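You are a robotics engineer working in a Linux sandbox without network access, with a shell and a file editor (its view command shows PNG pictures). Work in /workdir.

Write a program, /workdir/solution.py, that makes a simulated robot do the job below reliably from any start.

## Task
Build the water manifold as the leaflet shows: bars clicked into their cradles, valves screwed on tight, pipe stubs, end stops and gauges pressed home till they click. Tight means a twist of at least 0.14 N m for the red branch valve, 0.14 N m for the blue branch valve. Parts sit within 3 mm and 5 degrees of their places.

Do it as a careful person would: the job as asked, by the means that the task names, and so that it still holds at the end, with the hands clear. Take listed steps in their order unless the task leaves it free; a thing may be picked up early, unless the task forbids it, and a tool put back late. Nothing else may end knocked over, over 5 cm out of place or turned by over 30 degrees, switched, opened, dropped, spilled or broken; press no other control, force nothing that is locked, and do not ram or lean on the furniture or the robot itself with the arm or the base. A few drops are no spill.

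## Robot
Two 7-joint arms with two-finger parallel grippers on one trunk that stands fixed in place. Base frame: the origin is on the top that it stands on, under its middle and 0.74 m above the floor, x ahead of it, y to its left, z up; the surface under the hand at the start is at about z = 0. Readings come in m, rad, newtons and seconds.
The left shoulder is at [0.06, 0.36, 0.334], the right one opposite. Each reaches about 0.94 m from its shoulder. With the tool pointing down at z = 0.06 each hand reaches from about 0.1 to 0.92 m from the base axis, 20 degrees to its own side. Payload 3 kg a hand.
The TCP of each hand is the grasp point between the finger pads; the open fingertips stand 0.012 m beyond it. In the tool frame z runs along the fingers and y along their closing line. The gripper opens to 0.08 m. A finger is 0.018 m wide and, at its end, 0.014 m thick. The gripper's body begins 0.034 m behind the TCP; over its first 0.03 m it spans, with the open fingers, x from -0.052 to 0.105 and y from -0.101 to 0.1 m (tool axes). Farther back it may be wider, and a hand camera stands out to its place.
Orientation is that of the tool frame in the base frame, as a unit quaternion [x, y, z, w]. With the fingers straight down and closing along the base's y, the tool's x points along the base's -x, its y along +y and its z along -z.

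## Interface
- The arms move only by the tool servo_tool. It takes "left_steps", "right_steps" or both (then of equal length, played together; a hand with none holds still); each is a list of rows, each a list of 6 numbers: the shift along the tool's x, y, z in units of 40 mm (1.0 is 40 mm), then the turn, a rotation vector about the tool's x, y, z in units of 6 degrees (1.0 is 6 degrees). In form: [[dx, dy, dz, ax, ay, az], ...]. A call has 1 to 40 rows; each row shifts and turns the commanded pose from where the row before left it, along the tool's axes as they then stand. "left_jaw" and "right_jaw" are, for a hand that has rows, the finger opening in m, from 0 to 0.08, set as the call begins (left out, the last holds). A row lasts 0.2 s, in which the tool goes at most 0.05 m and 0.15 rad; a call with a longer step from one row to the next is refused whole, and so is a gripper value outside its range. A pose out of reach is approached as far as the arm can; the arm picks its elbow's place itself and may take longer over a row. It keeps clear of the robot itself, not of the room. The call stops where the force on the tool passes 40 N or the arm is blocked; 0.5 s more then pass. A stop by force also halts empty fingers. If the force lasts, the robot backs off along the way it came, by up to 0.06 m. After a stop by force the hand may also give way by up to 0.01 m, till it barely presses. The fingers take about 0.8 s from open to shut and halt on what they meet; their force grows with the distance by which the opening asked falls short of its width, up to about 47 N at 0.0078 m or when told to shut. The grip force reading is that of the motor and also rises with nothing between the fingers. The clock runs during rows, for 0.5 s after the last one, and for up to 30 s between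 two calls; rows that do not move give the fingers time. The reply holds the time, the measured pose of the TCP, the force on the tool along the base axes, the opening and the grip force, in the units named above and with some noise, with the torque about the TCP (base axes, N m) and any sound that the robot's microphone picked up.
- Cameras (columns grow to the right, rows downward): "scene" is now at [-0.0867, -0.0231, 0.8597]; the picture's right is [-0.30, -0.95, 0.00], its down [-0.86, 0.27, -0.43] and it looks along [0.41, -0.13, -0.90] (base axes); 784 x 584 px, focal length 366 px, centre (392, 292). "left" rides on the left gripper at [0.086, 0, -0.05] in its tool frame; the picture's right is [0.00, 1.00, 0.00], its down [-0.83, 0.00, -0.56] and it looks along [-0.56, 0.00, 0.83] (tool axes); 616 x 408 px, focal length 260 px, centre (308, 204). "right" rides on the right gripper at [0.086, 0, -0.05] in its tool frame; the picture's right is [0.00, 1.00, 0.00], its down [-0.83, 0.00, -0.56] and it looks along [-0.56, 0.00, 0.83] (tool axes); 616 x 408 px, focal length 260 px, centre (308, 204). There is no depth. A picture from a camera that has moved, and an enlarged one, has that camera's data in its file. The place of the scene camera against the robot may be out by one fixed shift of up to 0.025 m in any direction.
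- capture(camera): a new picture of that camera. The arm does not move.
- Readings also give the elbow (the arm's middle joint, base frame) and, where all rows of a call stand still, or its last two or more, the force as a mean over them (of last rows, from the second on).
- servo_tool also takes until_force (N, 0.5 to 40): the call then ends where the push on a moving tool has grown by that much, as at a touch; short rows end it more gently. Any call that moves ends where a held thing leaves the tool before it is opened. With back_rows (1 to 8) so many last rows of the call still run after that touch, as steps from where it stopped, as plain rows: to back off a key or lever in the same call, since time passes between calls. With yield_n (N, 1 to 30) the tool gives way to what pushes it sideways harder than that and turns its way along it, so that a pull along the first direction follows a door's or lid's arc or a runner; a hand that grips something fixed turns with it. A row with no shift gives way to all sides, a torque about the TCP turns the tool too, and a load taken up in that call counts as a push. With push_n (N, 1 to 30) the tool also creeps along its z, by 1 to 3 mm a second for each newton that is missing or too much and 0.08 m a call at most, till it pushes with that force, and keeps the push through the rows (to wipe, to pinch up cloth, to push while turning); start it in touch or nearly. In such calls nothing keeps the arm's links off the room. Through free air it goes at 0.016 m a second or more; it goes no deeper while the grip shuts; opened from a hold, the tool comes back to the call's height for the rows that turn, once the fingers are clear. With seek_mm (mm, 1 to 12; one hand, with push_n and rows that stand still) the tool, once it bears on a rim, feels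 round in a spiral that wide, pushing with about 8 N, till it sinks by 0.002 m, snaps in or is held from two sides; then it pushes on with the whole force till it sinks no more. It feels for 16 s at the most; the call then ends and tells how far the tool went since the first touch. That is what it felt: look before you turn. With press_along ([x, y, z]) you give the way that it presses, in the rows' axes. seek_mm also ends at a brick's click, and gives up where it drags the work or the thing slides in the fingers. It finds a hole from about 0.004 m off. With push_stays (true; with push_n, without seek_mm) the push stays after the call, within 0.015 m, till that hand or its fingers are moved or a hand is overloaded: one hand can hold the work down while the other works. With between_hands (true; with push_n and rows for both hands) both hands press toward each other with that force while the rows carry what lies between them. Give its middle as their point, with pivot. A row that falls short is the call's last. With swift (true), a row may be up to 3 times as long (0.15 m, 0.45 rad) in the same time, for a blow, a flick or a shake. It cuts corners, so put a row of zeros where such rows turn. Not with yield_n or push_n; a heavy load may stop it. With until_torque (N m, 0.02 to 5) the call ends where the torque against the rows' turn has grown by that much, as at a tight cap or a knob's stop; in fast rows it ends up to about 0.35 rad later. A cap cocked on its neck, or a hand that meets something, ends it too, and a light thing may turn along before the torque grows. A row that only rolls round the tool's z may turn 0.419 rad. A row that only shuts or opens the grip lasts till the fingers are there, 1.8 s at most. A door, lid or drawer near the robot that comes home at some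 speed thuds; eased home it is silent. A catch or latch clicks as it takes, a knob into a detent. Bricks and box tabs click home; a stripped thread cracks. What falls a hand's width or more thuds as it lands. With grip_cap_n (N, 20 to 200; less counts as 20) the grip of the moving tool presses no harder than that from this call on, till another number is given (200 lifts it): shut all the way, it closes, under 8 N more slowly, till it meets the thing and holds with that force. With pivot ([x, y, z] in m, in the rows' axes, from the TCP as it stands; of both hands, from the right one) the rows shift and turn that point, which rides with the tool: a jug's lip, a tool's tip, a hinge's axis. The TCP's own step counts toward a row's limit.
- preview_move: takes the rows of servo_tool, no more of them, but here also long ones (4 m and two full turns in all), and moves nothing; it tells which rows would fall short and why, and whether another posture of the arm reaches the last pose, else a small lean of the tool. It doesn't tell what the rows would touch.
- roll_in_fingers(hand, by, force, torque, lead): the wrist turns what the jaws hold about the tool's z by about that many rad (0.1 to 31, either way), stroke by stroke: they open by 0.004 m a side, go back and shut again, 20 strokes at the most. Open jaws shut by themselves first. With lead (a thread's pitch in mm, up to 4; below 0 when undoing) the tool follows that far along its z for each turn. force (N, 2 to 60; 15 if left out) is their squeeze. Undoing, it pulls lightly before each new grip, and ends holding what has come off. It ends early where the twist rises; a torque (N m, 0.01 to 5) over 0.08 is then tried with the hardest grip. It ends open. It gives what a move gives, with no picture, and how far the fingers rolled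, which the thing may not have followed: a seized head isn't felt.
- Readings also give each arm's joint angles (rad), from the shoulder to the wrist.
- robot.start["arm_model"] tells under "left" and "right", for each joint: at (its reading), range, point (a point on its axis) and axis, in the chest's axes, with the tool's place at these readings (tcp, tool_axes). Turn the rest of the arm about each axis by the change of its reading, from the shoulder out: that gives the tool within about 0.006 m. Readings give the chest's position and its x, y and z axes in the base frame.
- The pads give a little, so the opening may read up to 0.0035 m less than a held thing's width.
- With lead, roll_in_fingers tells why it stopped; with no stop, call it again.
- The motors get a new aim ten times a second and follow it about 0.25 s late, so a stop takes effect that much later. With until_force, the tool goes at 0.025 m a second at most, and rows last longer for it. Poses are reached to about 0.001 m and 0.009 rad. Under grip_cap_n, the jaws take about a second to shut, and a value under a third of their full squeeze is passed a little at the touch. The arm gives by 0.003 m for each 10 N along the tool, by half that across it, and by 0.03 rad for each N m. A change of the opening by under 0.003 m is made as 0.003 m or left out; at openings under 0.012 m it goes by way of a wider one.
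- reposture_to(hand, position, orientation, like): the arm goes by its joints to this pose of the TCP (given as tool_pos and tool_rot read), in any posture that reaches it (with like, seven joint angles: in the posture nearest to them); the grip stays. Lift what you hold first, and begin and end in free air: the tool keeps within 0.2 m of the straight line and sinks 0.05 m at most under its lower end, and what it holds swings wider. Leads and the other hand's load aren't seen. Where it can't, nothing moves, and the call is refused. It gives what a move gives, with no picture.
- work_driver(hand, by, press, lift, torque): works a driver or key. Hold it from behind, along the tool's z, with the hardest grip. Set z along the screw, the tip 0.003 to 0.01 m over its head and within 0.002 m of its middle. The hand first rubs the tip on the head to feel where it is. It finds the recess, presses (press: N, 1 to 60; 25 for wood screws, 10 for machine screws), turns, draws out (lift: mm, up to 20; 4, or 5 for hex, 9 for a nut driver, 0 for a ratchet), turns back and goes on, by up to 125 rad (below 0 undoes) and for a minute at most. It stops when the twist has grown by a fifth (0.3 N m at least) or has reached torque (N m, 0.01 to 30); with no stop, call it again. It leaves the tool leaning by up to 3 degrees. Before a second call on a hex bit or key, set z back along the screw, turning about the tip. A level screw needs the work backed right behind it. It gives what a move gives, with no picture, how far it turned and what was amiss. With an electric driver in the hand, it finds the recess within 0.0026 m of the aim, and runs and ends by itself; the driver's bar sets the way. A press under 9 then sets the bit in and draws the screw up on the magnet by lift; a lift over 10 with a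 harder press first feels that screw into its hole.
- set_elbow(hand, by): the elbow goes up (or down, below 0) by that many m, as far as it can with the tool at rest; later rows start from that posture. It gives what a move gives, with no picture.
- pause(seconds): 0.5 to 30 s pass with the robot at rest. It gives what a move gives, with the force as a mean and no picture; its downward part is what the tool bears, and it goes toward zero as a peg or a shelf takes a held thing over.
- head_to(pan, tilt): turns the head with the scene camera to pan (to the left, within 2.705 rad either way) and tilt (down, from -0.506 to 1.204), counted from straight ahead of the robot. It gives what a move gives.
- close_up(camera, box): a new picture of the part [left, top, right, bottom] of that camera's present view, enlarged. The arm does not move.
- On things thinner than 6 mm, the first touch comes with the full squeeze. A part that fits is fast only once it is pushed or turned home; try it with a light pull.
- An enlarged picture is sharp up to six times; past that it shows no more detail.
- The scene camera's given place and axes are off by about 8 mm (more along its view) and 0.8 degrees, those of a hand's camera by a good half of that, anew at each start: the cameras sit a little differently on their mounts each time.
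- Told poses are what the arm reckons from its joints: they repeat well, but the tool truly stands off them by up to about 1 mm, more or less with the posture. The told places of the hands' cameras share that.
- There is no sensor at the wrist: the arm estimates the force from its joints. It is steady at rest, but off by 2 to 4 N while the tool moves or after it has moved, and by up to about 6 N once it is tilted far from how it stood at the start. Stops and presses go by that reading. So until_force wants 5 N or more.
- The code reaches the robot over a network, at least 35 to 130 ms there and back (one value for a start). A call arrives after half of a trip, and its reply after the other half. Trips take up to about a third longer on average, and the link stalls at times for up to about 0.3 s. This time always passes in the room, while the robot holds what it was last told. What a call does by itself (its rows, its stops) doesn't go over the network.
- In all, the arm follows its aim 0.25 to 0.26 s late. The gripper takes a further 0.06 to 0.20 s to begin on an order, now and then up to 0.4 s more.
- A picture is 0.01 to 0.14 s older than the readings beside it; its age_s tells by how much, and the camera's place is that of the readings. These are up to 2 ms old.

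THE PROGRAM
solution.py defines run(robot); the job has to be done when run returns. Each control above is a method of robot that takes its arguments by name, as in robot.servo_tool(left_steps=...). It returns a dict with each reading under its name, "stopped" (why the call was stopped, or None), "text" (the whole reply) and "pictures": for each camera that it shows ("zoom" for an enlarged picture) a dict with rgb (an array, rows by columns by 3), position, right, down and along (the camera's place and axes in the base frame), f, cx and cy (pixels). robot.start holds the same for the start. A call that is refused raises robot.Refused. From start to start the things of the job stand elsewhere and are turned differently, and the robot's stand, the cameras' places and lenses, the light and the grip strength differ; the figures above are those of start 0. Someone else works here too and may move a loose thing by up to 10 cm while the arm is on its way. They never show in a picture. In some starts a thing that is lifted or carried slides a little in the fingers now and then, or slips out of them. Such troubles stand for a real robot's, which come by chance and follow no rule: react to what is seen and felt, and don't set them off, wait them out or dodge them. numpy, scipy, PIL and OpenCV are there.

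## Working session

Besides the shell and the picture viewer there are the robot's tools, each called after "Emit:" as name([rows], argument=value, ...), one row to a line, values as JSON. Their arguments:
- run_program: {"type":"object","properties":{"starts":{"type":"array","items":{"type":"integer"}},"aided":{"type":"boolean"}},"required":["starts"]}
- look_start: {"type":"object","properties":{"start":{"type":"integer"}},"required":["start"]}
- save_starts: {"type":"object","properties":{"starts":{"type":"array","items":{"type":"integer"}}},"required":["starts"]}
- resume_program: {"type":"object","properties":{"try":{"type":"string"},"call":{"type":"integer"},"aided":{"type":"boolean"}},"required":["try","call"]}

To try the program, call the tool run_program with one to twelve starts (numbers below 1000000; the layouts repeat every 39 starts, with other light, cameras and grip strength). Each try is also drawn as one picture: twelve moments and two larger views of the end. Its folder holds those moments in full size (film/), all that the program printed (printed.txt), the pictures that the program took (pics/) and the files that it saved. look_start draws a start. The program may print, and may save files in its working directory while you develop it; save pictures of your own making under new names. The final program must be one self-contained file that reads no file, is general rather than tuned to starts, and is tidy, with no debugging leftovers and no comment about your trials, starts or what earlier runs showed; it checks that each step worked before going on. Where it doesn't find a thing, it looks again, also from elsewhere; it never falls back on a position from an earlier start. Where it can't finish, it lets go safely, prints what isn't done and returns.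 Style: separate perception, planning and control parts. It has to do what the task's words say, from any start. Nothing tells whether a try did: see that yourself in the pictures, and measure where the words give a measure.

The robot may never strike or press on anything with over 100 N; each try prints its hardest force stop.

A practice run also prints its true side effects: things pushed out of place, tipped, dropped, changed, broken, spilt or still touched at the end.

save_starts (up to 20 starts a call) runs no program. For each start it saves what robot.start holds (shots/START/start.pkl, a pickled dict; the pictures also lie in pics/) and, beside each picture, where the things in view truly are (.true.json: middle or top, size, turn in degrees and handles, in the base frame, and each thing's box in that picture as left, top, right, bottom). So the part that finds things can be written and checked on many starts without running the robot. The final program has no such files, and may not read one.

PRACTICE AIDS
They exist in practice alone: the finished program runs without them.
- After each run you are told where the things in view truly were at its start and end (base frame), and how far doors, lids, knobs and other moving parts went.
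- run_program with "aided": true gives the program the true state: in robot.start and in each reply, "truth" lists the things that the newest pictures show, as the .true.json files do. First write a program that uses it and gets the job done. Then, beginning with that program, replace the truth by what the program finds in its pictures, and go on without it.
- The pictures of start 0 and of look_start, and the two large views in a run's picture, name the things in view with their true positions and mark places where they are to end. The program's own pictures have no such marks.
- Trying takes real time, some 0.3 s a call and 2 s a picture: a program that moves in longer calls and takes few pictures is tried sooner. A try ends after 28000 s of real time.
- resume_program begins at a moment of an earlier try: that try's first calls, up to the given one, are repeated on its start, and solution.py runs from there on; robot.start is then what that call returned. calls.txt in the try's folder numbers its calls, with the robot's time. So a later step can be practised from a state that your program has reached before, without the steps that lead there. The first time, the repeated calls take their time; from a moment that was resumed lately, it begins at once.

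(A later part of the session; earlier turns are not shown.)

Emit:
run_program(starts=[54,56,57,59,60,61,62,63,68,42,43,49])

```text
start 54: the program ran to its end; ended at 3174 s after 2351 calls; force stops 0; side effects: none; picture: runs/043_start54/film.png
truly, at the start (base frame, m): hot manifold bar middle [0.233, 0.207, 0.02], turned -92.0 degrees; red branch valve middle [0.538, -0.089, 0.014], turned -16.0 degrees; long red pipe stub middle [0.421, 0.225, 0.055], turned -95.0 degrees; pressure gauge middle [0.108, 0.098, 0.02], turned 154.0 degrees; red branch valve middle [0.327, 0.234, 0.029], turned -77.0 degrees; short red pipe stub middle [0.415, 0.165, 0.04], turned -95.0 degrees; end stop middle [0.52, 0.149, 0.013], turned -89.0 degrees; red branch valve middle [0.31, 0.404, 0.014], turned -42.0 degrees; short red pipe stub middle [0.409, 0.105, 0.04], turned -95.0 degrees; end stop middle [0.439, 0.351, 0.013], turned -83.0 degrees; blue branch valve middle [0.429, -0.139, 0.014], turned 68.0 degrees; short blue pipe stub middle [0.354, -0.31, 0.04], turned -79.0 degrees; end stop middle [0.495, -0.342, 0.013], turned -123.0 degrees; blue branch valve middle [0.6, -0.47, 0.014], turned -40.0 degrees; short blue pipe stub middle [0.366, -0.369, 0.04], turned -79.0 degrees; end stop middle [0.288, -0.475, 0.013], turned -102.0 degrees
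truly, at the end (base frame, m): hot manifold bar middle [0.268, -0.1, 0.04], turned 90.0 degrees; red branch valve middle [0.264, -0.02, 0.077], turned -93.0 degrees; long red pipe stub middle [0.268, -0.02, 0.136], turned -45.0 degrees; pressure gauge middle [0.362, -0.18, 0.186], turned -57.0 degrees; red branch valve middle [0.264, -0.18, 0.077], turned -90.0 degrees; short red pipe stub middle [0.268, -0.1, 0.121], turned -145.0 degrees; end stop middle [0.362, -0.02, 0.149], turned -179.0 degrees; red branch valve middle [0.264, -0.1, 0.077], turned -89.0 degrees; short red pipe stub middle [0.268, -0.18, 0.121], turned 180.0 degrees; end stop middle [0.268, -0.1, 0.149], turned 172.0 degrees; cold manifold bar middle [0.362, -0.1, 0.04], turned 90.0 degrees; blue branch valve middle [0.358, -0.02, 0.077], turned -92.0 degrees; short blue pipe stub middle [0.362, -0.1, 0.121], turned -94.0 degrees; end stop middle [0.362, -0.1, 0.149], turned -136.0 degrees; blue branch valve middle [0.358, -0.1, 0.077], turned -90.0 degrees; short blue pipe stub middle [0.362, -0.02, 0.121], turned -56.0 degrees
The manifold is built.

start 56: the program ran to its end; ended at 3292 s after 2340 calls; force stops 2, the hardest at 40 N; side effects: none; picture: runs/043_start56/film.png
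truly, at the start (base frame, m): hot manifold bar middle [0.144, 0.114, 0.02], turned -101.0 degrees; red branch valve middle [0.503, 0.075, 0.014], turned 94.0 degrees; long red pipe stub middle [0.325, 0.178, 0.055], turned -65.0 degrees; pressure gauge middle [0.488, -0.042, 0.02], turned 81.0 degrees; red branch valve middle [0.579, 0.144, 0.014], turned -112.0 degrees; short red pipe stub middle [0.35, 0.124, 0.04], turned -65.0 degrees; end stop middle [0.464, 0.185, 0.013], turned -81.0 degrees; red branch valve middle [0.547, 0.32, 0.014], turned -156.0 degrees; short red pipe stub middle [0.376, 0.07, 0.04], turned -65.0 degrees; end stop middle [0.401, 0.243, 0.013], turned -91.0 degrees; cold manifold bar middle [0.198, -0.598, 0.014], turned 40.0 degrees; blue branch valve middle [0.271, -0.374, 0.014], turned -93.0 degrees; short blue pipe stub middle [0.354, -0.382, 0.04], turned -63.0 degrees; end stop middle [0.475, -0.378, 0.013], turned -110.0 degrees; blue branch valve middle [0.474, -0.628, 0.014], turned -92.0 degrees; short blue pipe stub middle [0.382, -0.435, 0.04], turned -63.0 degrees
truly, at the end (base frame, m): hot manifold bar middle [0.268, -0.15, 0.04], turned 90.0 degrees; red branch valve middle [0.264, -0.15, 0.077], turned -90.0 degrees; long red pipe stub middle [0.268, -0.07, 0.136], turned -85.0 degrees; pressure gauge middle [0.362, -0.23, 0.186], turned 157.0 degrees; red branch valve middle [0.264, -0.07, 0.077], turned -89.0 degrees; short red pipe stub middle [0.268, -0.23, 0.121], turned 160.0 degrees; end stop middle [0.362, -0.07, 0.149], turned -51.0 degrees; red branch valve middle [0.264, -0.23, 0.077], turned -89.0 degrees; short red pipe stub middle [0.268, -0.15, 0.121], turned -79.0 degrees; end stop middle [0.268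, -0.15, 0.149], turned -136.0 degrees; cold manifold bar middle [0.362, -0.15, 0.04], turned -90.0 degrees; blue branch valve middle [0.358, -0.23, 0.077], turned -91.0 degrees; short blue pipe stub middle [0.362, -0.15, 0.121], turned -30.0 degrees; end stop middle [0.362, -0.15, 0.149], turned 130.0 degrees; blue branch valve middle [0.358, -0.07, 0.077], turned -91.0 degrees; short blue pipe stub middle [0.362, -0.07, 0.121], turned 40.0 degrees
The manifold is built.

start 57: the program ran to its end; ended at 3513 s after 2581 calls; force stops 0; side effects: none; picture: runs/043_start57/film.png
truly, at the start (base frame, m): hot manifold bar middle [0.256, 0.05, 0.02], turned -88.0 degrees; red branch valve middle [0.437, -0.128, 0.014], turned 145.0 degrees; long red pipe stub middle [0.362, 0.166, 0.055], turned -66.0 degrees; pressure gauge middle [0.184, -0.004, 0.02], turned 61.0 degrees; red branch valve middle [0.312, -0.022, 0.029], turned -82.0 degrees; short red pipe stub middle [0.386, 0.111, 0.04], turned -66.0 degrees; end stop middle [0.471, -0.052, 0.013], turned -113.0 degrees; red branch valve middle [0.358, 0.284, 0.014], turned 91.0 degrees; short red pipe stub middle [0.41, 0.056, 0.04], turned -66.0 degrees; end stop middle [0.543, 0.134, 0.013], turned -81.0 degrees; blue branch valve middle [0.337, -0.423, 0.014], turned 168.0 degrees; short blue pipe stub middle [0.392, -0.526, 0.04], turned -87.0 degrees; end stop middle [0.466, -0.396, 0.013], turned -57.0 degrees; blue branch valve middle [0.265, -0.505, 0.014], turned 14.0 degrees; short blue pipe stub middle [0.394, -0.586, 0.04], turned -87.0 degrees; end stop middle [0.503, -0.549, 0.013], turned -101.0 degrees
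truly, at the end (base frame, m): hot manifold bar middle [0.268, -0.25, 0.04], turned -90.0 degrees; red branch valve middle [0.264, -0.17, 0.077], turned -86.0 degrees; long red pipe stub middle [0.268, -0.17, 0.136], turned -115.0 degrees; pressure gauge middle [0.268, -0.17, 0.186], turned -165.0 degrees; red branch valve middle [0.264, -0.33, 0.077], turned -89.0 degrees; short red pipe stub middle [0.268, -0.25, 0.121], turned -114.0 degrees; end stop middle [0.362, -0.17, 0.149], turned -126.0 degrees; red branch valve middle [0.264, -0.25, 0.077], turned -88.0 degrees; short red pipe stub middle [0.268, -0.33, 0.121], turned -171.0 degrees; end stop middle [0.268, -0.25, 0.149], turned 158.0 degrees; cold manifold bar middle [0.362, -0.25, 0.04], turned -90.0 degrees; blue branch valve middle [0.358, -0.17, 0.077], turned -88.0 degrees; end stop middle [0.362, -0.25, 0.149], turned -102.0 degrees; blue branch valve middle [0.358, -0.33, 0.077], turned -89.0 degrees; short blue pipe stub middle [0.362, -0.17, 0.121], turned 12.0 degrees; end stop middle [0.268, -0.33, 0.149], turned 139.0 degrees
The manifold is built.

start 59: the program ran to its end; ended at 3027 s after 2289 calls; force stops 0; side effects: none; picture: runs/043_start59/film.png
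truly, at the start (base frame, m): hot manifold bar middle [0.194, 0.066, 0.02], turned -93.0 degrees; red branch valve middle [0.433, -0.089, 0.014], turned -113.0 degrees; long red pipe stub middle [0.377, 0.209, 0.055], turned -82.0 degrees; pressure gauge middle [0.497, 0.01, 0.02], turned -17.0 degrees; red branch valve middle [0.291, 0.132, 0.014], turned -47.0 degrees; short red pipe stub middle [0.385, 0.149, 0.04], turned -82.0 degrees; end stop middle [0.453, 0.189, 0.013], turned -97.0 degrees; red branch valve middle [0.269, 0.22, 0.014], turned -65.0 degrees; short red pipe stub middle [0.394, 0.09, 0.04], turned -82.0 degrees; end stop middle [0.562, 0.204, 0.013], turned -61.0 degrees; cold manifold bar middle [0.205, -0.507, 0.014], turned 23.0 degrees; blue branch valve middle [0.517, -0.199, 0.014], turned 164.0 degrees; short blue pipe stub middle [0.398, -0.357, 0.04], turned -82.0 degrees; end stop middle [0.503, -0.294, 0.013], turned -85.0 degrees; blue branch valve middle [0.543, -0.586, 0.014], turned 55.0 degrees; short blue pipe stub middle [0.407, -0.417, 0.04], turned -82.0 degrees
truly, at the end (base frame, m): hot manifold bar middle [0.268, -0.15, 0.04], turned -90.0 degrees; red branch valve middle [0.264, -0.23, 0.077], turned -91.0 degrees; long red pipe stub middle [0.268, -0.07, 0.136], turned -108.0 degrees; pressure gauge middle [0.362, -0.23, 0.187], turned -45.0 degrees; red branch valve middle [0.264, -0.15, 0.077], turned -91.0 degrees; end stop middle [0.362, -0.07, 0.149], turned -142.0 degrees; red branch valve middle [0.264, -0.07, 0.077], turned -90.0 degrees; short red pipe stub middle [0.268, -0.23, 0.121], turned -142.0 degrees; end stop middle [0.268, -0.15, 0.149], turned -106.0 degrees; cold manifold bar middle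 [0.362, -0.15, 0.04], turned 90.0 degrees; blue branch valve middle [0.358, -0.23, 0.077], turned -90.0 degrees; short blue pipe stub middle [0.362, -0.15, 0.121], turned -26.0 degrees; end stop middle [0.362, -0.15, 0.149], turned 95.0 degrees; blue branch valve middle [0.358, -0.15, 0.077], turned -89.0 degrees; short blue pipe stub middle [0.362, -0.07, 0.121], turned -82.0 degrees; end stop middle [0.268, -0.23, 0.149], turned -160.0 degrees
The manifold is built.

start 60: the program ran to its end; ended at 3541 s after 2558 calls; force stops 0; side effects: none; picture: runs/043_start60/film.png
truly, at the start (base frame, m): red branch valve middle [0.46, 0.262, 0.014], turned -57.0 degrees; long red pipe stub middle [0.41, 0.627, 0.055], turned -108.0 degrees; pressure gauge middle [0.474, 0.428, 0.02], turned 37.0 degrees; red branch valve middle [0.297, 0.551, 0.029], turned -122.0 degrees; short red pipe stub middle [0.391, 0.57, 0.04], turned -108.0 degrees; end stop middle [0.473, 0.525, 0.013], turned -81.0 degrees; red branch valve middle [0.341, 0.727, 0.014], turned 38.0 degrees; short red pipe stub middle [0.372, 0.513, 0.04], turned -108.0 degrees; end stop middle [0.503, 0.62, 0.013], turned -169.0 degrees; cold manifold bar middle [0.232, -0.058, 0.02], turned -98.0 degrees; blue branch valve middle [0.142, 0.167, 0.014], turned -104.0 degrees; short blue pipe stub middle [0.413, 0.048, 0.04], turned -90.0 degrees; end stop middle [0.494, 0.147, 0.013], turned -90.0 degrees; blue branch valve middle [0.526, -0.189, 0.014], turned -161.0 degrees; short blue pipe stub middle [0.413, -0.012, 0.04], turned -90.0 degrees; end stop middle [0.594, 0.024, 0.013], turned -53.0 degrees
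truly, at the end (base frame, m): hot manifold bar middle [0.268, 0.25, 0.04], turned -90.0 degrees; red branch valve middle [0.264, 0.25, 0.077], turned -90.0 degrees; long red pipe stub middle [0.268, 0.33, 0.136], turned -137.0 degrees; pressure gauge middle [0.362, 0.17, 0.187], turned -38.0 degrees; red branch valve middle [0.264, 0.17, 0.077], turned -90.0 degrees; short red pipe stub middle [0.268, 0.25, 0.121], turned 90.0 degrees; end stop middle [0.362, 0.33, 0.149], turned -50.0 degrees; red branch valve middle [0.264, 0.33, 0.077], turned -89.0 degrees; short red pipe stub middle [0.268, 0.17, 0.121], turned 166.0 degrees; end stop middle [0.268, 0.25, 0.149], turned 115.0 degrees; cold manifold bar middle [0.362, 0.25, 0.04], turned -90.0 degrees; blue branch valve middle [0.358, 0.17, 0.077], turned -89.0 degrees; short blue pipe stub middle [0.362, 0.25, 0.121], turned -77.0 degrees; end stop middle [0.362, 0.25, 0.149], turned -29.0 degrees; blue branch valve middle [0.358, 0.251, 0.077], turned -103.0 degrees; short blue pipe stub middle [0.362, 0.33, 0.121], turned -75.0 degrees
The manifold is built.

start 61: the program ran to its end; ended at 3859 s after 2865 calls; force stops 7, the hardest at 46 N; side effects: none; picture: runs/043_start61/film.png
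truly, at the start (base frame, m): hot manifold bar middle [0.171, -0.053, 0.02], turned -93.0 degrees; red branch valve middle [0.254, -0.01, 0.014], turned -148.0 degrees; long red pipe stub middle [0.419, 0.117, 0.055], turned -88.0 degrees; pressure gauge middle [0.442, -0.207, 0.02], turned -110.0 degrees; red branch valve middle [0.256, 0.078, 0.029], turned -87.0 degrees; short red pipe stub middle [0.422, 0.057, 0.04], turned -88.0 degrees; end stop middle [0.497, 0.046, 0.013], turned -71.0 degrees; red branch valve middle [0.556, 0.129, 0.014], turned -9.0 degrees; short red pipe stub middle [0.424, -0.003, 0.04], turned -88.0 degrees; end stop middle [0.586, 0.037, 0.013], turned -106.0 degrees; blue branch valve middle [0.19, -0.461, 0.014], turned 68.0 degrees; short blue pipe stub middle [0.371, -0.53, 0.04], turned -83.0 degrees; end stop middle [0.444, -0.553, 0.013], turned 51.0 degrees; blue branch valve middle [0.248, -0.616, 0.014], turned 33.0 degrees; short blue pipe stub middle [0.378, -0.59, 0.04], turned -83.0 degrees; end stop middle [0.453, -0.613, 0.013], turned -91.0 degrees
truly, at the end (base frame, m): hot manifold bar middle [0.268, -0.25, 0.04], turned 90.0 degrees; red branch valve middle [0.264, -0.25, 0.077], turned -89.0 degrees; long red pipe stub middle [0.268, -0.17, 0.136], turned -147.0 degrees; pressure gauge middle [0.442, -0.207, 0.02], turned -110.0 degrees; red branch valve middle [0.264, -0.33, 0.077], turned -87.0 degrees; short red pipe stub middle [0.268, -0.25, 0.121], turned -167.0 degrees; end stop middle [0.362, -0.17, 0.149], turned -86.0 degrees; red branch valve middle [0.264, -0.17, 0.077], turned -89.0 degrees; short red pipe stub middle [0.268, -0.33, 0.121], turned 163.0 degrees; end stop middle [0.586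, 0.037, 0.013], turned -106.0 degrees; cold manifold bar middle [0.362, -0.25, 0.04], turned -90.0 degrees; blue branch valve middle [0.358, -0.33, 0.077], turned -89.0 degrees; short blue pipe stub middle [0.362, -0.25, 0.121], turned -87.0 degrees; end stop middle [0.362, -0.25, 0.149], turned 49.0 degrees; blue branch valve middle [0.358, -0.25, 0.077], turned -87.0 degrees; short blue pipe stub middle [0.362, -0.17, 0.121], turned -166.0 degrees
CRASH RuntimeError('dev guard')
Not done: end stop, end stop, end stop, gauge, gauge

start 62: the program ran to its end; ended at 3173 s after 2387 calls; force stops 1, the hardest at 43 N; side effects: none; picture: runs/043_start62/film.png
truly, at the start (base frame, m): hot manifold bar middle [0.16, 0.166, 0.02], turned -91.0 degrees; red branch valve middle [0.484, 0.002, 0.014], turned -162.0 degrees; long red pipe stub middle [0.402, 0.243, 0.055], turned -92.0 degrees; pressure gauge middle [0.385, 0.053, 0.02], turned 15.0 degrees; red branch valve middle [0.222, 0.121, 0.029], turned -115.0 degrees; short red pipe stub middle [0.401, 0.183, 0.04], turned -92.0 degrees; end stop middle [0.461, 0.132, 0.013], turned -68.0 degrees; red branch valve middle [0.301, 0.199, 0.014], turned -163.0 degrees; short red pipe stub middle [0.399, 0.124, 0.04], turned -92.0 degrees; end stop middle [0.577, 0.131, 0.013], turned -124.0 degrees; cold manifold bar middle [0.113, -0.555, 0.014], turned 166.0 degrees; blue branch valve middle [0.196, -0.198, 0.014], turned 174.0 degrees; short blue pipe stub middle [0.388, -0.374, 0.04], turned -91.0 degrees; end stop middle [0.468, -0.401, 0.013], turned -77.0 degrees; blue branch valve middle [0.296, -0.426, 0.029], turned -84.0 degrees; short blue pipe stub middle [0.387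, -0.434, 0.04], turned -91.0 degrees
truly, at the end (base frame, m): hot manifold bar middle [0.268, -0.15, 0.04], turned -90.0 degrees; red branch valve middle [0.264, -0.07, 0.077], turned -90.0 degrees; long red pipe stub middle [0.268, -0.07, 0.136], turned -59.0 degrees; pressure gauge middle [0.362, -0.23, 0.186], turned 29.0 degrees; red branch valve middle [0.264, -0.23, 0.077], turned -88.0 degrees; short red pipe stub middle [0.268, -0.15, 0.121], turned -119.0 degrees; end stop middle [0.362, -0.15, 0.149], turned -37.0 degrees; red branch valve middle [0.264, -0.15, 0.077], turned -88.0 degrees; short red pipe stub middle [0.268, -0.23, 0.121], turned -137.0 degrees; end stop middle [0.362, -0.07, 0.149], turned -138.0 degrees; cold manifold bar middle [0.362, -0.15, 0.04], turned -90.0 degrees; blue branch valve middle [0.358, -0.15, 0.077], turned -91.0 degrees; short blue pipe stub middle [0.362, -0.15, 0.121], turned -105.0 degrees; end stop middle [0.268, -0.15, 0.149], turned 65.0 degrees; blue branch valve middle [0.358, -0.23, 0.077], turned -89.0 degrees; short blue pipe stub middle [0.362, -0.07, 0.121], turned 62.0 degrees
The manifold is built.

start 63: the program ran to its end; ended at 3118 s after 2292 calls; force stops 0; side effects: none; picture: runs/043_start63/film.png
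truly, at the start (base frame, m): hot manifold bar middle [0.146, 0.008, 0.02], turned -123.0 degrees; red branch valve middle [0.168, -0.208, 0.014], turned 105.0 degrees; long red pipe stub middle [0.286, 0.112, 0.055], turned -101.0 degrees; pressure gauge middle [0.386, 0.018, 0.02], turned -168.0 degrees; red branch valve middle [0.624, -0.012, 0.014], turned 67.0 degrees; short red pipe stub middle [0.275, 0.053, 0.04], turned -101.0 degrees; end stop middle [0.464, 0.027, 0.013], turned -59.0 degrees; red branch valve middle [0.211, 0.213, 0.014], turned 3.0 degrees; short red pipe stub middle [0.264, -0.005, 0.04], turned -101.0 degrees; end stop middle [0.341, 0.204, 0.013], turned -125.0 degrees; blue branch valve middle [0.417, -0.41, 0.014], turned -76.0 degrees; short blue pipe stub middle [0.398, -0.502, 0.04], turned -79.0 degrees; end stop middle [0.483, -0.4, 0.013], turned -109.0 degrees; blue branch valve middle [0.29, -0.706, 0.014], turned -2.0 degrees; short blue pipe stub middle [0.409, -0.561, 0.04], turned -79.0 degrees; end stop middle [0.485, -0.497, 0.013], turned -91.0 degrees
truly, at the end (base frame, m): hot manifold bar middle [0.268, -0.25, 0.04], turned -90.0 degrees; red branch valve middle [0.264, -0.25, 0.077], turned -91.0 degrees; long red pipe stub middle [0.268, -0.17, 0.136], turned -139.0 degrees; pressure gauge middle [0.362, -0.33, 0.187], turned 147.0 degrees; red branch valve middle [0.264, -0.33, 0.077], turned -90.0 degrees; short red pipe stub middle [0.268, -0.25, 0.121], turned -177.0 degrees; end stop middle [0.362, -0.17, 0.149], turned -74.0 degrees; red branch valve middle [0.264, -0.17, 0.077], turned -90.0 degrees; short red pipe stub middle [0.268, -0.33, 0.121], turned -169.0 degrees; end stop middle [0.268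, -0.25, 0.149], turned 131.0 degrees; cold manifold bar middle [0.362, -0.25, 0.04], turned -90.0 degrees; blue branch valve middle [0.358, -0.25, 0.077], turned -89.0 degrees; short blue pipe stub middle [0.362, -0.25, 0.121], turned -77.0 degrees; end stop middle [0.362, -0.25, 0.149], turned -65.0 degrees; blue branch valve middle [0.358, -0.33, 0.077], turned -88.0 degrees; short blue pipe stub middle [0.362, -0.17, 0.121], turned 3.0 degrees
The manifold is built.

start 68: the program ran to its end; ended at 3517 s after 2557 calls; force stops 0; side effects: none; picture: runs/043_start68/film.png
truly, at the start (base frame, m): hot manifold bar middle [0.189, 0.064, 0.02], turned -109.0 degrees; red branch valve middle [0.481, -0.017, 0.014], turned -87.0 degrees; long red pipe stub middle [0.41, 0.11, 0.055], turned -87.0 degrees; pressure gauge middle [0.151, -0.216, 0.02], turned -50.0 degrees; red branch valve middle [0.329, -0.029, 0.014], turned -155.0 degrees; short red pipe stub middle [0.412, 0.05, 0.04], turned -87.0 degrees; end stop middle [0.487, 0.074, 0.013], turned -86.0 degrees; red branch valve middle [0.371, 0.231, 0.014], turned -149.0 degrees; short red pipe stub middle [0.415, -0.01, 0.04], turned -87.0 degrees; end stop middle [0.512, 0.119, 0.013], turned -69.0 degrees; blue branch valve middle [0.459, -0.27, 0.014], turned -100.0 degrees; short blue pipe stub middle [0.364, -0.466, 0.04], turned -112.0 degrees; end stop middle [0.439, -0.412, 0.013], turned -109.0 degrees; blue branch valve middle [0.33, -0.723, 0.014], turned -128.0 degrees; short blue pipe stub middle [0.341, -0.521, 0.04], turned -112.0 degrees; end stop middle [0.425, -0.593, 0.013], turned -97.0 degrees
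truly, at the end (base frame, m): hot manifold bar middle [0.268, -0.25, 0.04], turned -90.0 degrees; red branch valve middle [0.264, -0.25, 0.077], turned -89.0 degrees; long red pipe stub middle [0.268, -0.17, 0.136], turned -138.0 degrees; pressure gauge middle [0.362, -0.329, 0.186], turned -80.0 degrees; red branch valve middle [0.264, -0.33, 0.077], turned -93.0 degrees; short red pipe stub middle [0.268, -0.25, 0.121], turned -167.0 degrees; end stop middle [0.362, -0.169, 0.149], turned -116.0 degrees; red branch valve middle [0.264, -0.17, 0.077], turned -89.0 degrees; short red pipe stub middle [0.268, -0.33, 0.121], turned 177.0 degrees; end stop middle [0.268, -0.25, 0.149], turned -167.0 degrees; cold manifold bar middle [0.362, -0.249, 0.04], turned -90.0 degrees; blue branch valve middle [0.358, -0.249, 0.077], turned -90.0 degrees; short blue pipe stub middle [0.362, -0.249, 0.121], turned -137.0 degrees; end stop middle [0.362, -0.249, 0.149], turned -154.0 degrees; blue branch valve middle [0.358, -0.329, 0.077], turned -89.0 degrees; short blue pipe stub middle [0.362, -0.169, 0.121], turned -42.0 degrees
The manifold is built.

start 42: the program ran to its end; ended at 3767 s after 2762 calls; force stops 0; side effects: none; picture: runs/043_start42/film.png
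truly, at the start (base frame, m): hot manifold bar middle [0.238, 0.089, 0.02], turned -93.0 degrees; red branch valve middle [0.071, -0.112, 0.014], turned -44.0 degrees; long red pipe stub middle [0.396, 0.158, 0.055], turned -87.0 degrees; pressure gauge middle [0.295, -0.083, 0.02], turned -146.0 degrees; red branch valve middle [0.321, 0.014, 0.014], turned 107.0 degrees; short red pipe stub middle [0.399, 0.098, 0.04], turned -87.0 degrees; end stop middle [0.549, 0.064, 0.013], turned -83.0 degrees; red branch valve middle [0.411, 0.242, 0.014], turned 167.0 degrees; short red pipe stub middle [0.402, 0.038, 0.04], turned -87.0 degrees; end stop middle [0.477, 0.087, 0.013], turned -93.0 degrees; blue branch valve middle [0.375, -0.423, 0.014], turned -8.0 degrees; short blue pipe stub middle [0.394, -0.547, 0.04], turned -96.0 degrees; end stop middle [0.48, -0.503, 0.013], turned -59.0 degrees; blue branch valve middle [0.624, -0.517, 0.014], turned 65.0 degrees; short blue pipe stub middle [0.388, -0.607, 0.04], turned -96.0 degrees; end stop middle [0.509, -0.599, 0.013], turned -67.0 degrees
truly, at the end (base frame, m): hot manifold bar middle [0.268, -0.25, 0.04], turned -90.0 degrees; red branch valve middle [0.264, -0.33, 0.077], turned -89.0 degrees; long red pipe stub middle [0.268, -0.17, 0.136], turned -118.0 degrees; pressure gauge middle [0.295, -0.083, 0.02], turned -146.0 degrees; red branch valve middle [0.264, -0.17, 0.077], turned -89.0 degrees; short red pipe stub middle [0.268, -0.25, 0.121], turned -78.0 degrees; end stop middle [0.268, -0.33, 0.149], turned -75.0 degrees; red branch valve middle [0.264, -0.25, 0.077], turned -88.0 degrees; short red pipe stub middle [0.268, -0.33, 0.121], turned 170.0 degrees; end stop middle [0.362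, -0.17, 0.149], turned -93.0 degrees; cold manifold bar middle [0.362, -0.25, 0.04], turned 90.0 degrees; blue branch valve middle [0.358, -0.33, 0.077], turned -89.0 degrees; end stop middle [0.362, -0.25, 0.149], turned -14.0 degrees; blue branch valve middle [0.358, -0.17, 0.077], turned -92.0 degrees; end stop middle [0.617, -0.428, 0.013], turned 14.0 degrees; blue branch valve middle [0.358, -0.25, 0.077], turned -89.0 degrees
CRASH RuntimeError('dev guard')
Not done: end stop, gauge, gauge

start 43: the program ran to its end; ended at 3537 s after 2598 calls; force stops 0; side effects: branch valve on the floor; picture: runs/043_start43/film.png
truly, at the start (base frame, m): red branch valve middle [0.494, 0.451, 0.014], turned 111.0 degrees; long red pipe stub middle [0.423, 0.598, 0.055], turned -90.0 degrees; pressure gauge middle [0.506, 0.298, 0.02], turned 169.0 degrees; red branch valve middle [0.302, 0.515, 0.029], turned -51.0 degrees; short red pipe stub middle [0.423, 0.538, 0.04], turned -90.0 degrees; end stop middle [0.364, 0.617, 0.013], turned -82.0 degrees; red branch valve middle [0.64, 0.615, 0.014], turned -70.0 degrees; short red pipe stub middle [0.424, 0.478, 0.04], turned -90.0 degrees; end stop middle [0.405, 0.685, 0.013], turned -73.0 degrees; cold manifold bar middle [0.154, -0.105, 0.014], turned 93.0 degrees; blue branch valve middle [0.186, 0.091, 0.014], turned 174.0 degrees; short blue pipe stub middle [0.382, -0.02, 0.04], turned -87.0 degrees; end stop middle [0.389, 0.064, 0.013], turned -103.0 degrees; blue branch valve middle [0.452, -0.235, 0.014], turned -72.0 degrees; short blue pipe stub middle [0.384, -0.08, 0.04], turned -87.0 degrees; end stop middle [0.477, -0.07, 0.013], turned -117.0 degrees
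truly, at the end (base frame, m): hot manifold bar middle [0.268, 0.25, 0.04], turned -90.0 degrees; red branch valve middle [0.264, 0.25, 0.077], turned -88.0 degrees; long red pipe stub middle [0.423, 0.598, 0.055], turned -90.0 degrees; pressure gauge middle [0.506, 0.298, 0.02], turned 169.0 degrees; red branch valve middle [0.264, 0.17, 0.077], turned -89.0 degrees; short red pipe stub middle [0.268, 0.25, 0.121], turned -105.0 degrees; end stop middle [0.364, 0.617, 0.013], turned -82.0 degrees; red branch valve middle [0.264, 0.331, 0.077], turned -104.0 degrees; short red pipe stub middle [0.268, 0.17, 0.121], turned -180.0 degrees; end stop middle [0.405, 0.685, 0.013], turned -73.0 degrees; cold manifold bar middle [0.362, 0.25, 0.04], turned -90.0 degrees; blue branch valve middle [0.882, -0.797, -0.72], turned -79.0 degrees; short blue pipe stub middle [0.362, 0.25, 0.121], turned -12.0 degrees; end stop middle [0.389, 0.064, 0.013], turned -103.0 degrees; blue branch valve middle [0.358, 0.17, 0.077], turned -92.0 degrees; short blue pipe stub middle [0.384, -0.08, 0.04], turned -87.0 degrees
CRASH RuntimeError('dev guard')
Not done: blue valve, blue short stub, red long stub, end stop, end stop, end stop, end stop, gauge, gauge

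start 49: the program ran to its end; ended at 3102 s after 2294 calls; force stops 0; side effects: none; picture: runs/043_start49/film.png
truly, at the start (base frame, m): hot manifold bar middle [0.223, 0.045, 0.02], turned -90.0 degrees; red branch valve middle [0.153, -0.043, 0.014], turned -18.0 degrees; long red pipe stub middle [0.346, 0.132, 0.055], turned -76.0 degrees; pressure gauge middle [0.287, -0.08, 0.02], turned 170.0 degrees; red branch valve middle [0.392, -0.062, 0.029], turned -112.0 degrees; short red pipe stub middle [0.361, 0.074, 0.04], turned -76.0 degrees; end stop middle [0.463, 0.096, 0.013], turned -51.0 degrees; red branch valve middle [0.542, 0.147, 0.014], turned -34.0 degrees; short red pipe stub middle [0.376, 0.015, 0.04], turned -76.0 degrees; end stop middle [0.449, 0.203, 0.013], turned -110.0 degrees; cold manifold bar middle [0.116, -0.517, 0.014], turned 18.0 degrees; blue branch valve middle [0.461, -0.355, 0.014], turned -116.0 degrees; short blue pipe stub middle [0.39, -0.518, 0.04], turned -76.0 degrees; end stop middle [0.525, -0.44, 0.013], turned -97.0 degrees; blue branch valve middle [0.578, -0.516, 0.014], turned -171.0 degrees; short blue pipe stub middle [0.404, -0.577, 0.04], turned -76.0 degrees
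truly, at the end (base frame, m): hot manifold bar middle [0.268, -0.25, 0.04], turned -90.0 degrees; red branch valve middle [0.264, -0.17, 0.077], turned -89.0 degrees; long red pipe stub middle [0.268, -0.17, 0.136], turned -59.0 degrees; pressure gauge middle [0.362, -0.33, 0.186], turned 109.0 degrees; red branch valve middle [0.265, -0.33, 0.077], turned -90.0 degrees; short red pipe stub middle [0.268, -0.25, 0.121], turned -105.0 degrees; end stop middle [0.362, -0.17, 0.149], turned -110.0 degrees; red branch valve middle [0.264, -0.25, 0.077], turned -89.0 degrees; short red pipe stub middle [0.268, -0.33, 0.121], turned 166.0 degrees; end stop middle [0.268, -0.25, 0.149], turned 115.0 degrees; cold manifold bar middle [0.362, -0.25, 0.04], turned -90.0 degrees; blue branch valve middle [0.358, -0.25, 0.077], turned -89.0 degrees; short blue pipe stub middle [0.362, -0.25, 0.121], turned -46.0 degrees; end stop middle [0.362, -0.25, 0.149], turned -22.0 degrees; blue branch valve middle [0.358, -0.33, 0.077], turned -88.0 degrees; short blue pipe stub middle [0.362, -0.17, 0.121], turned 31.0 degrees
The manifold is built.
```

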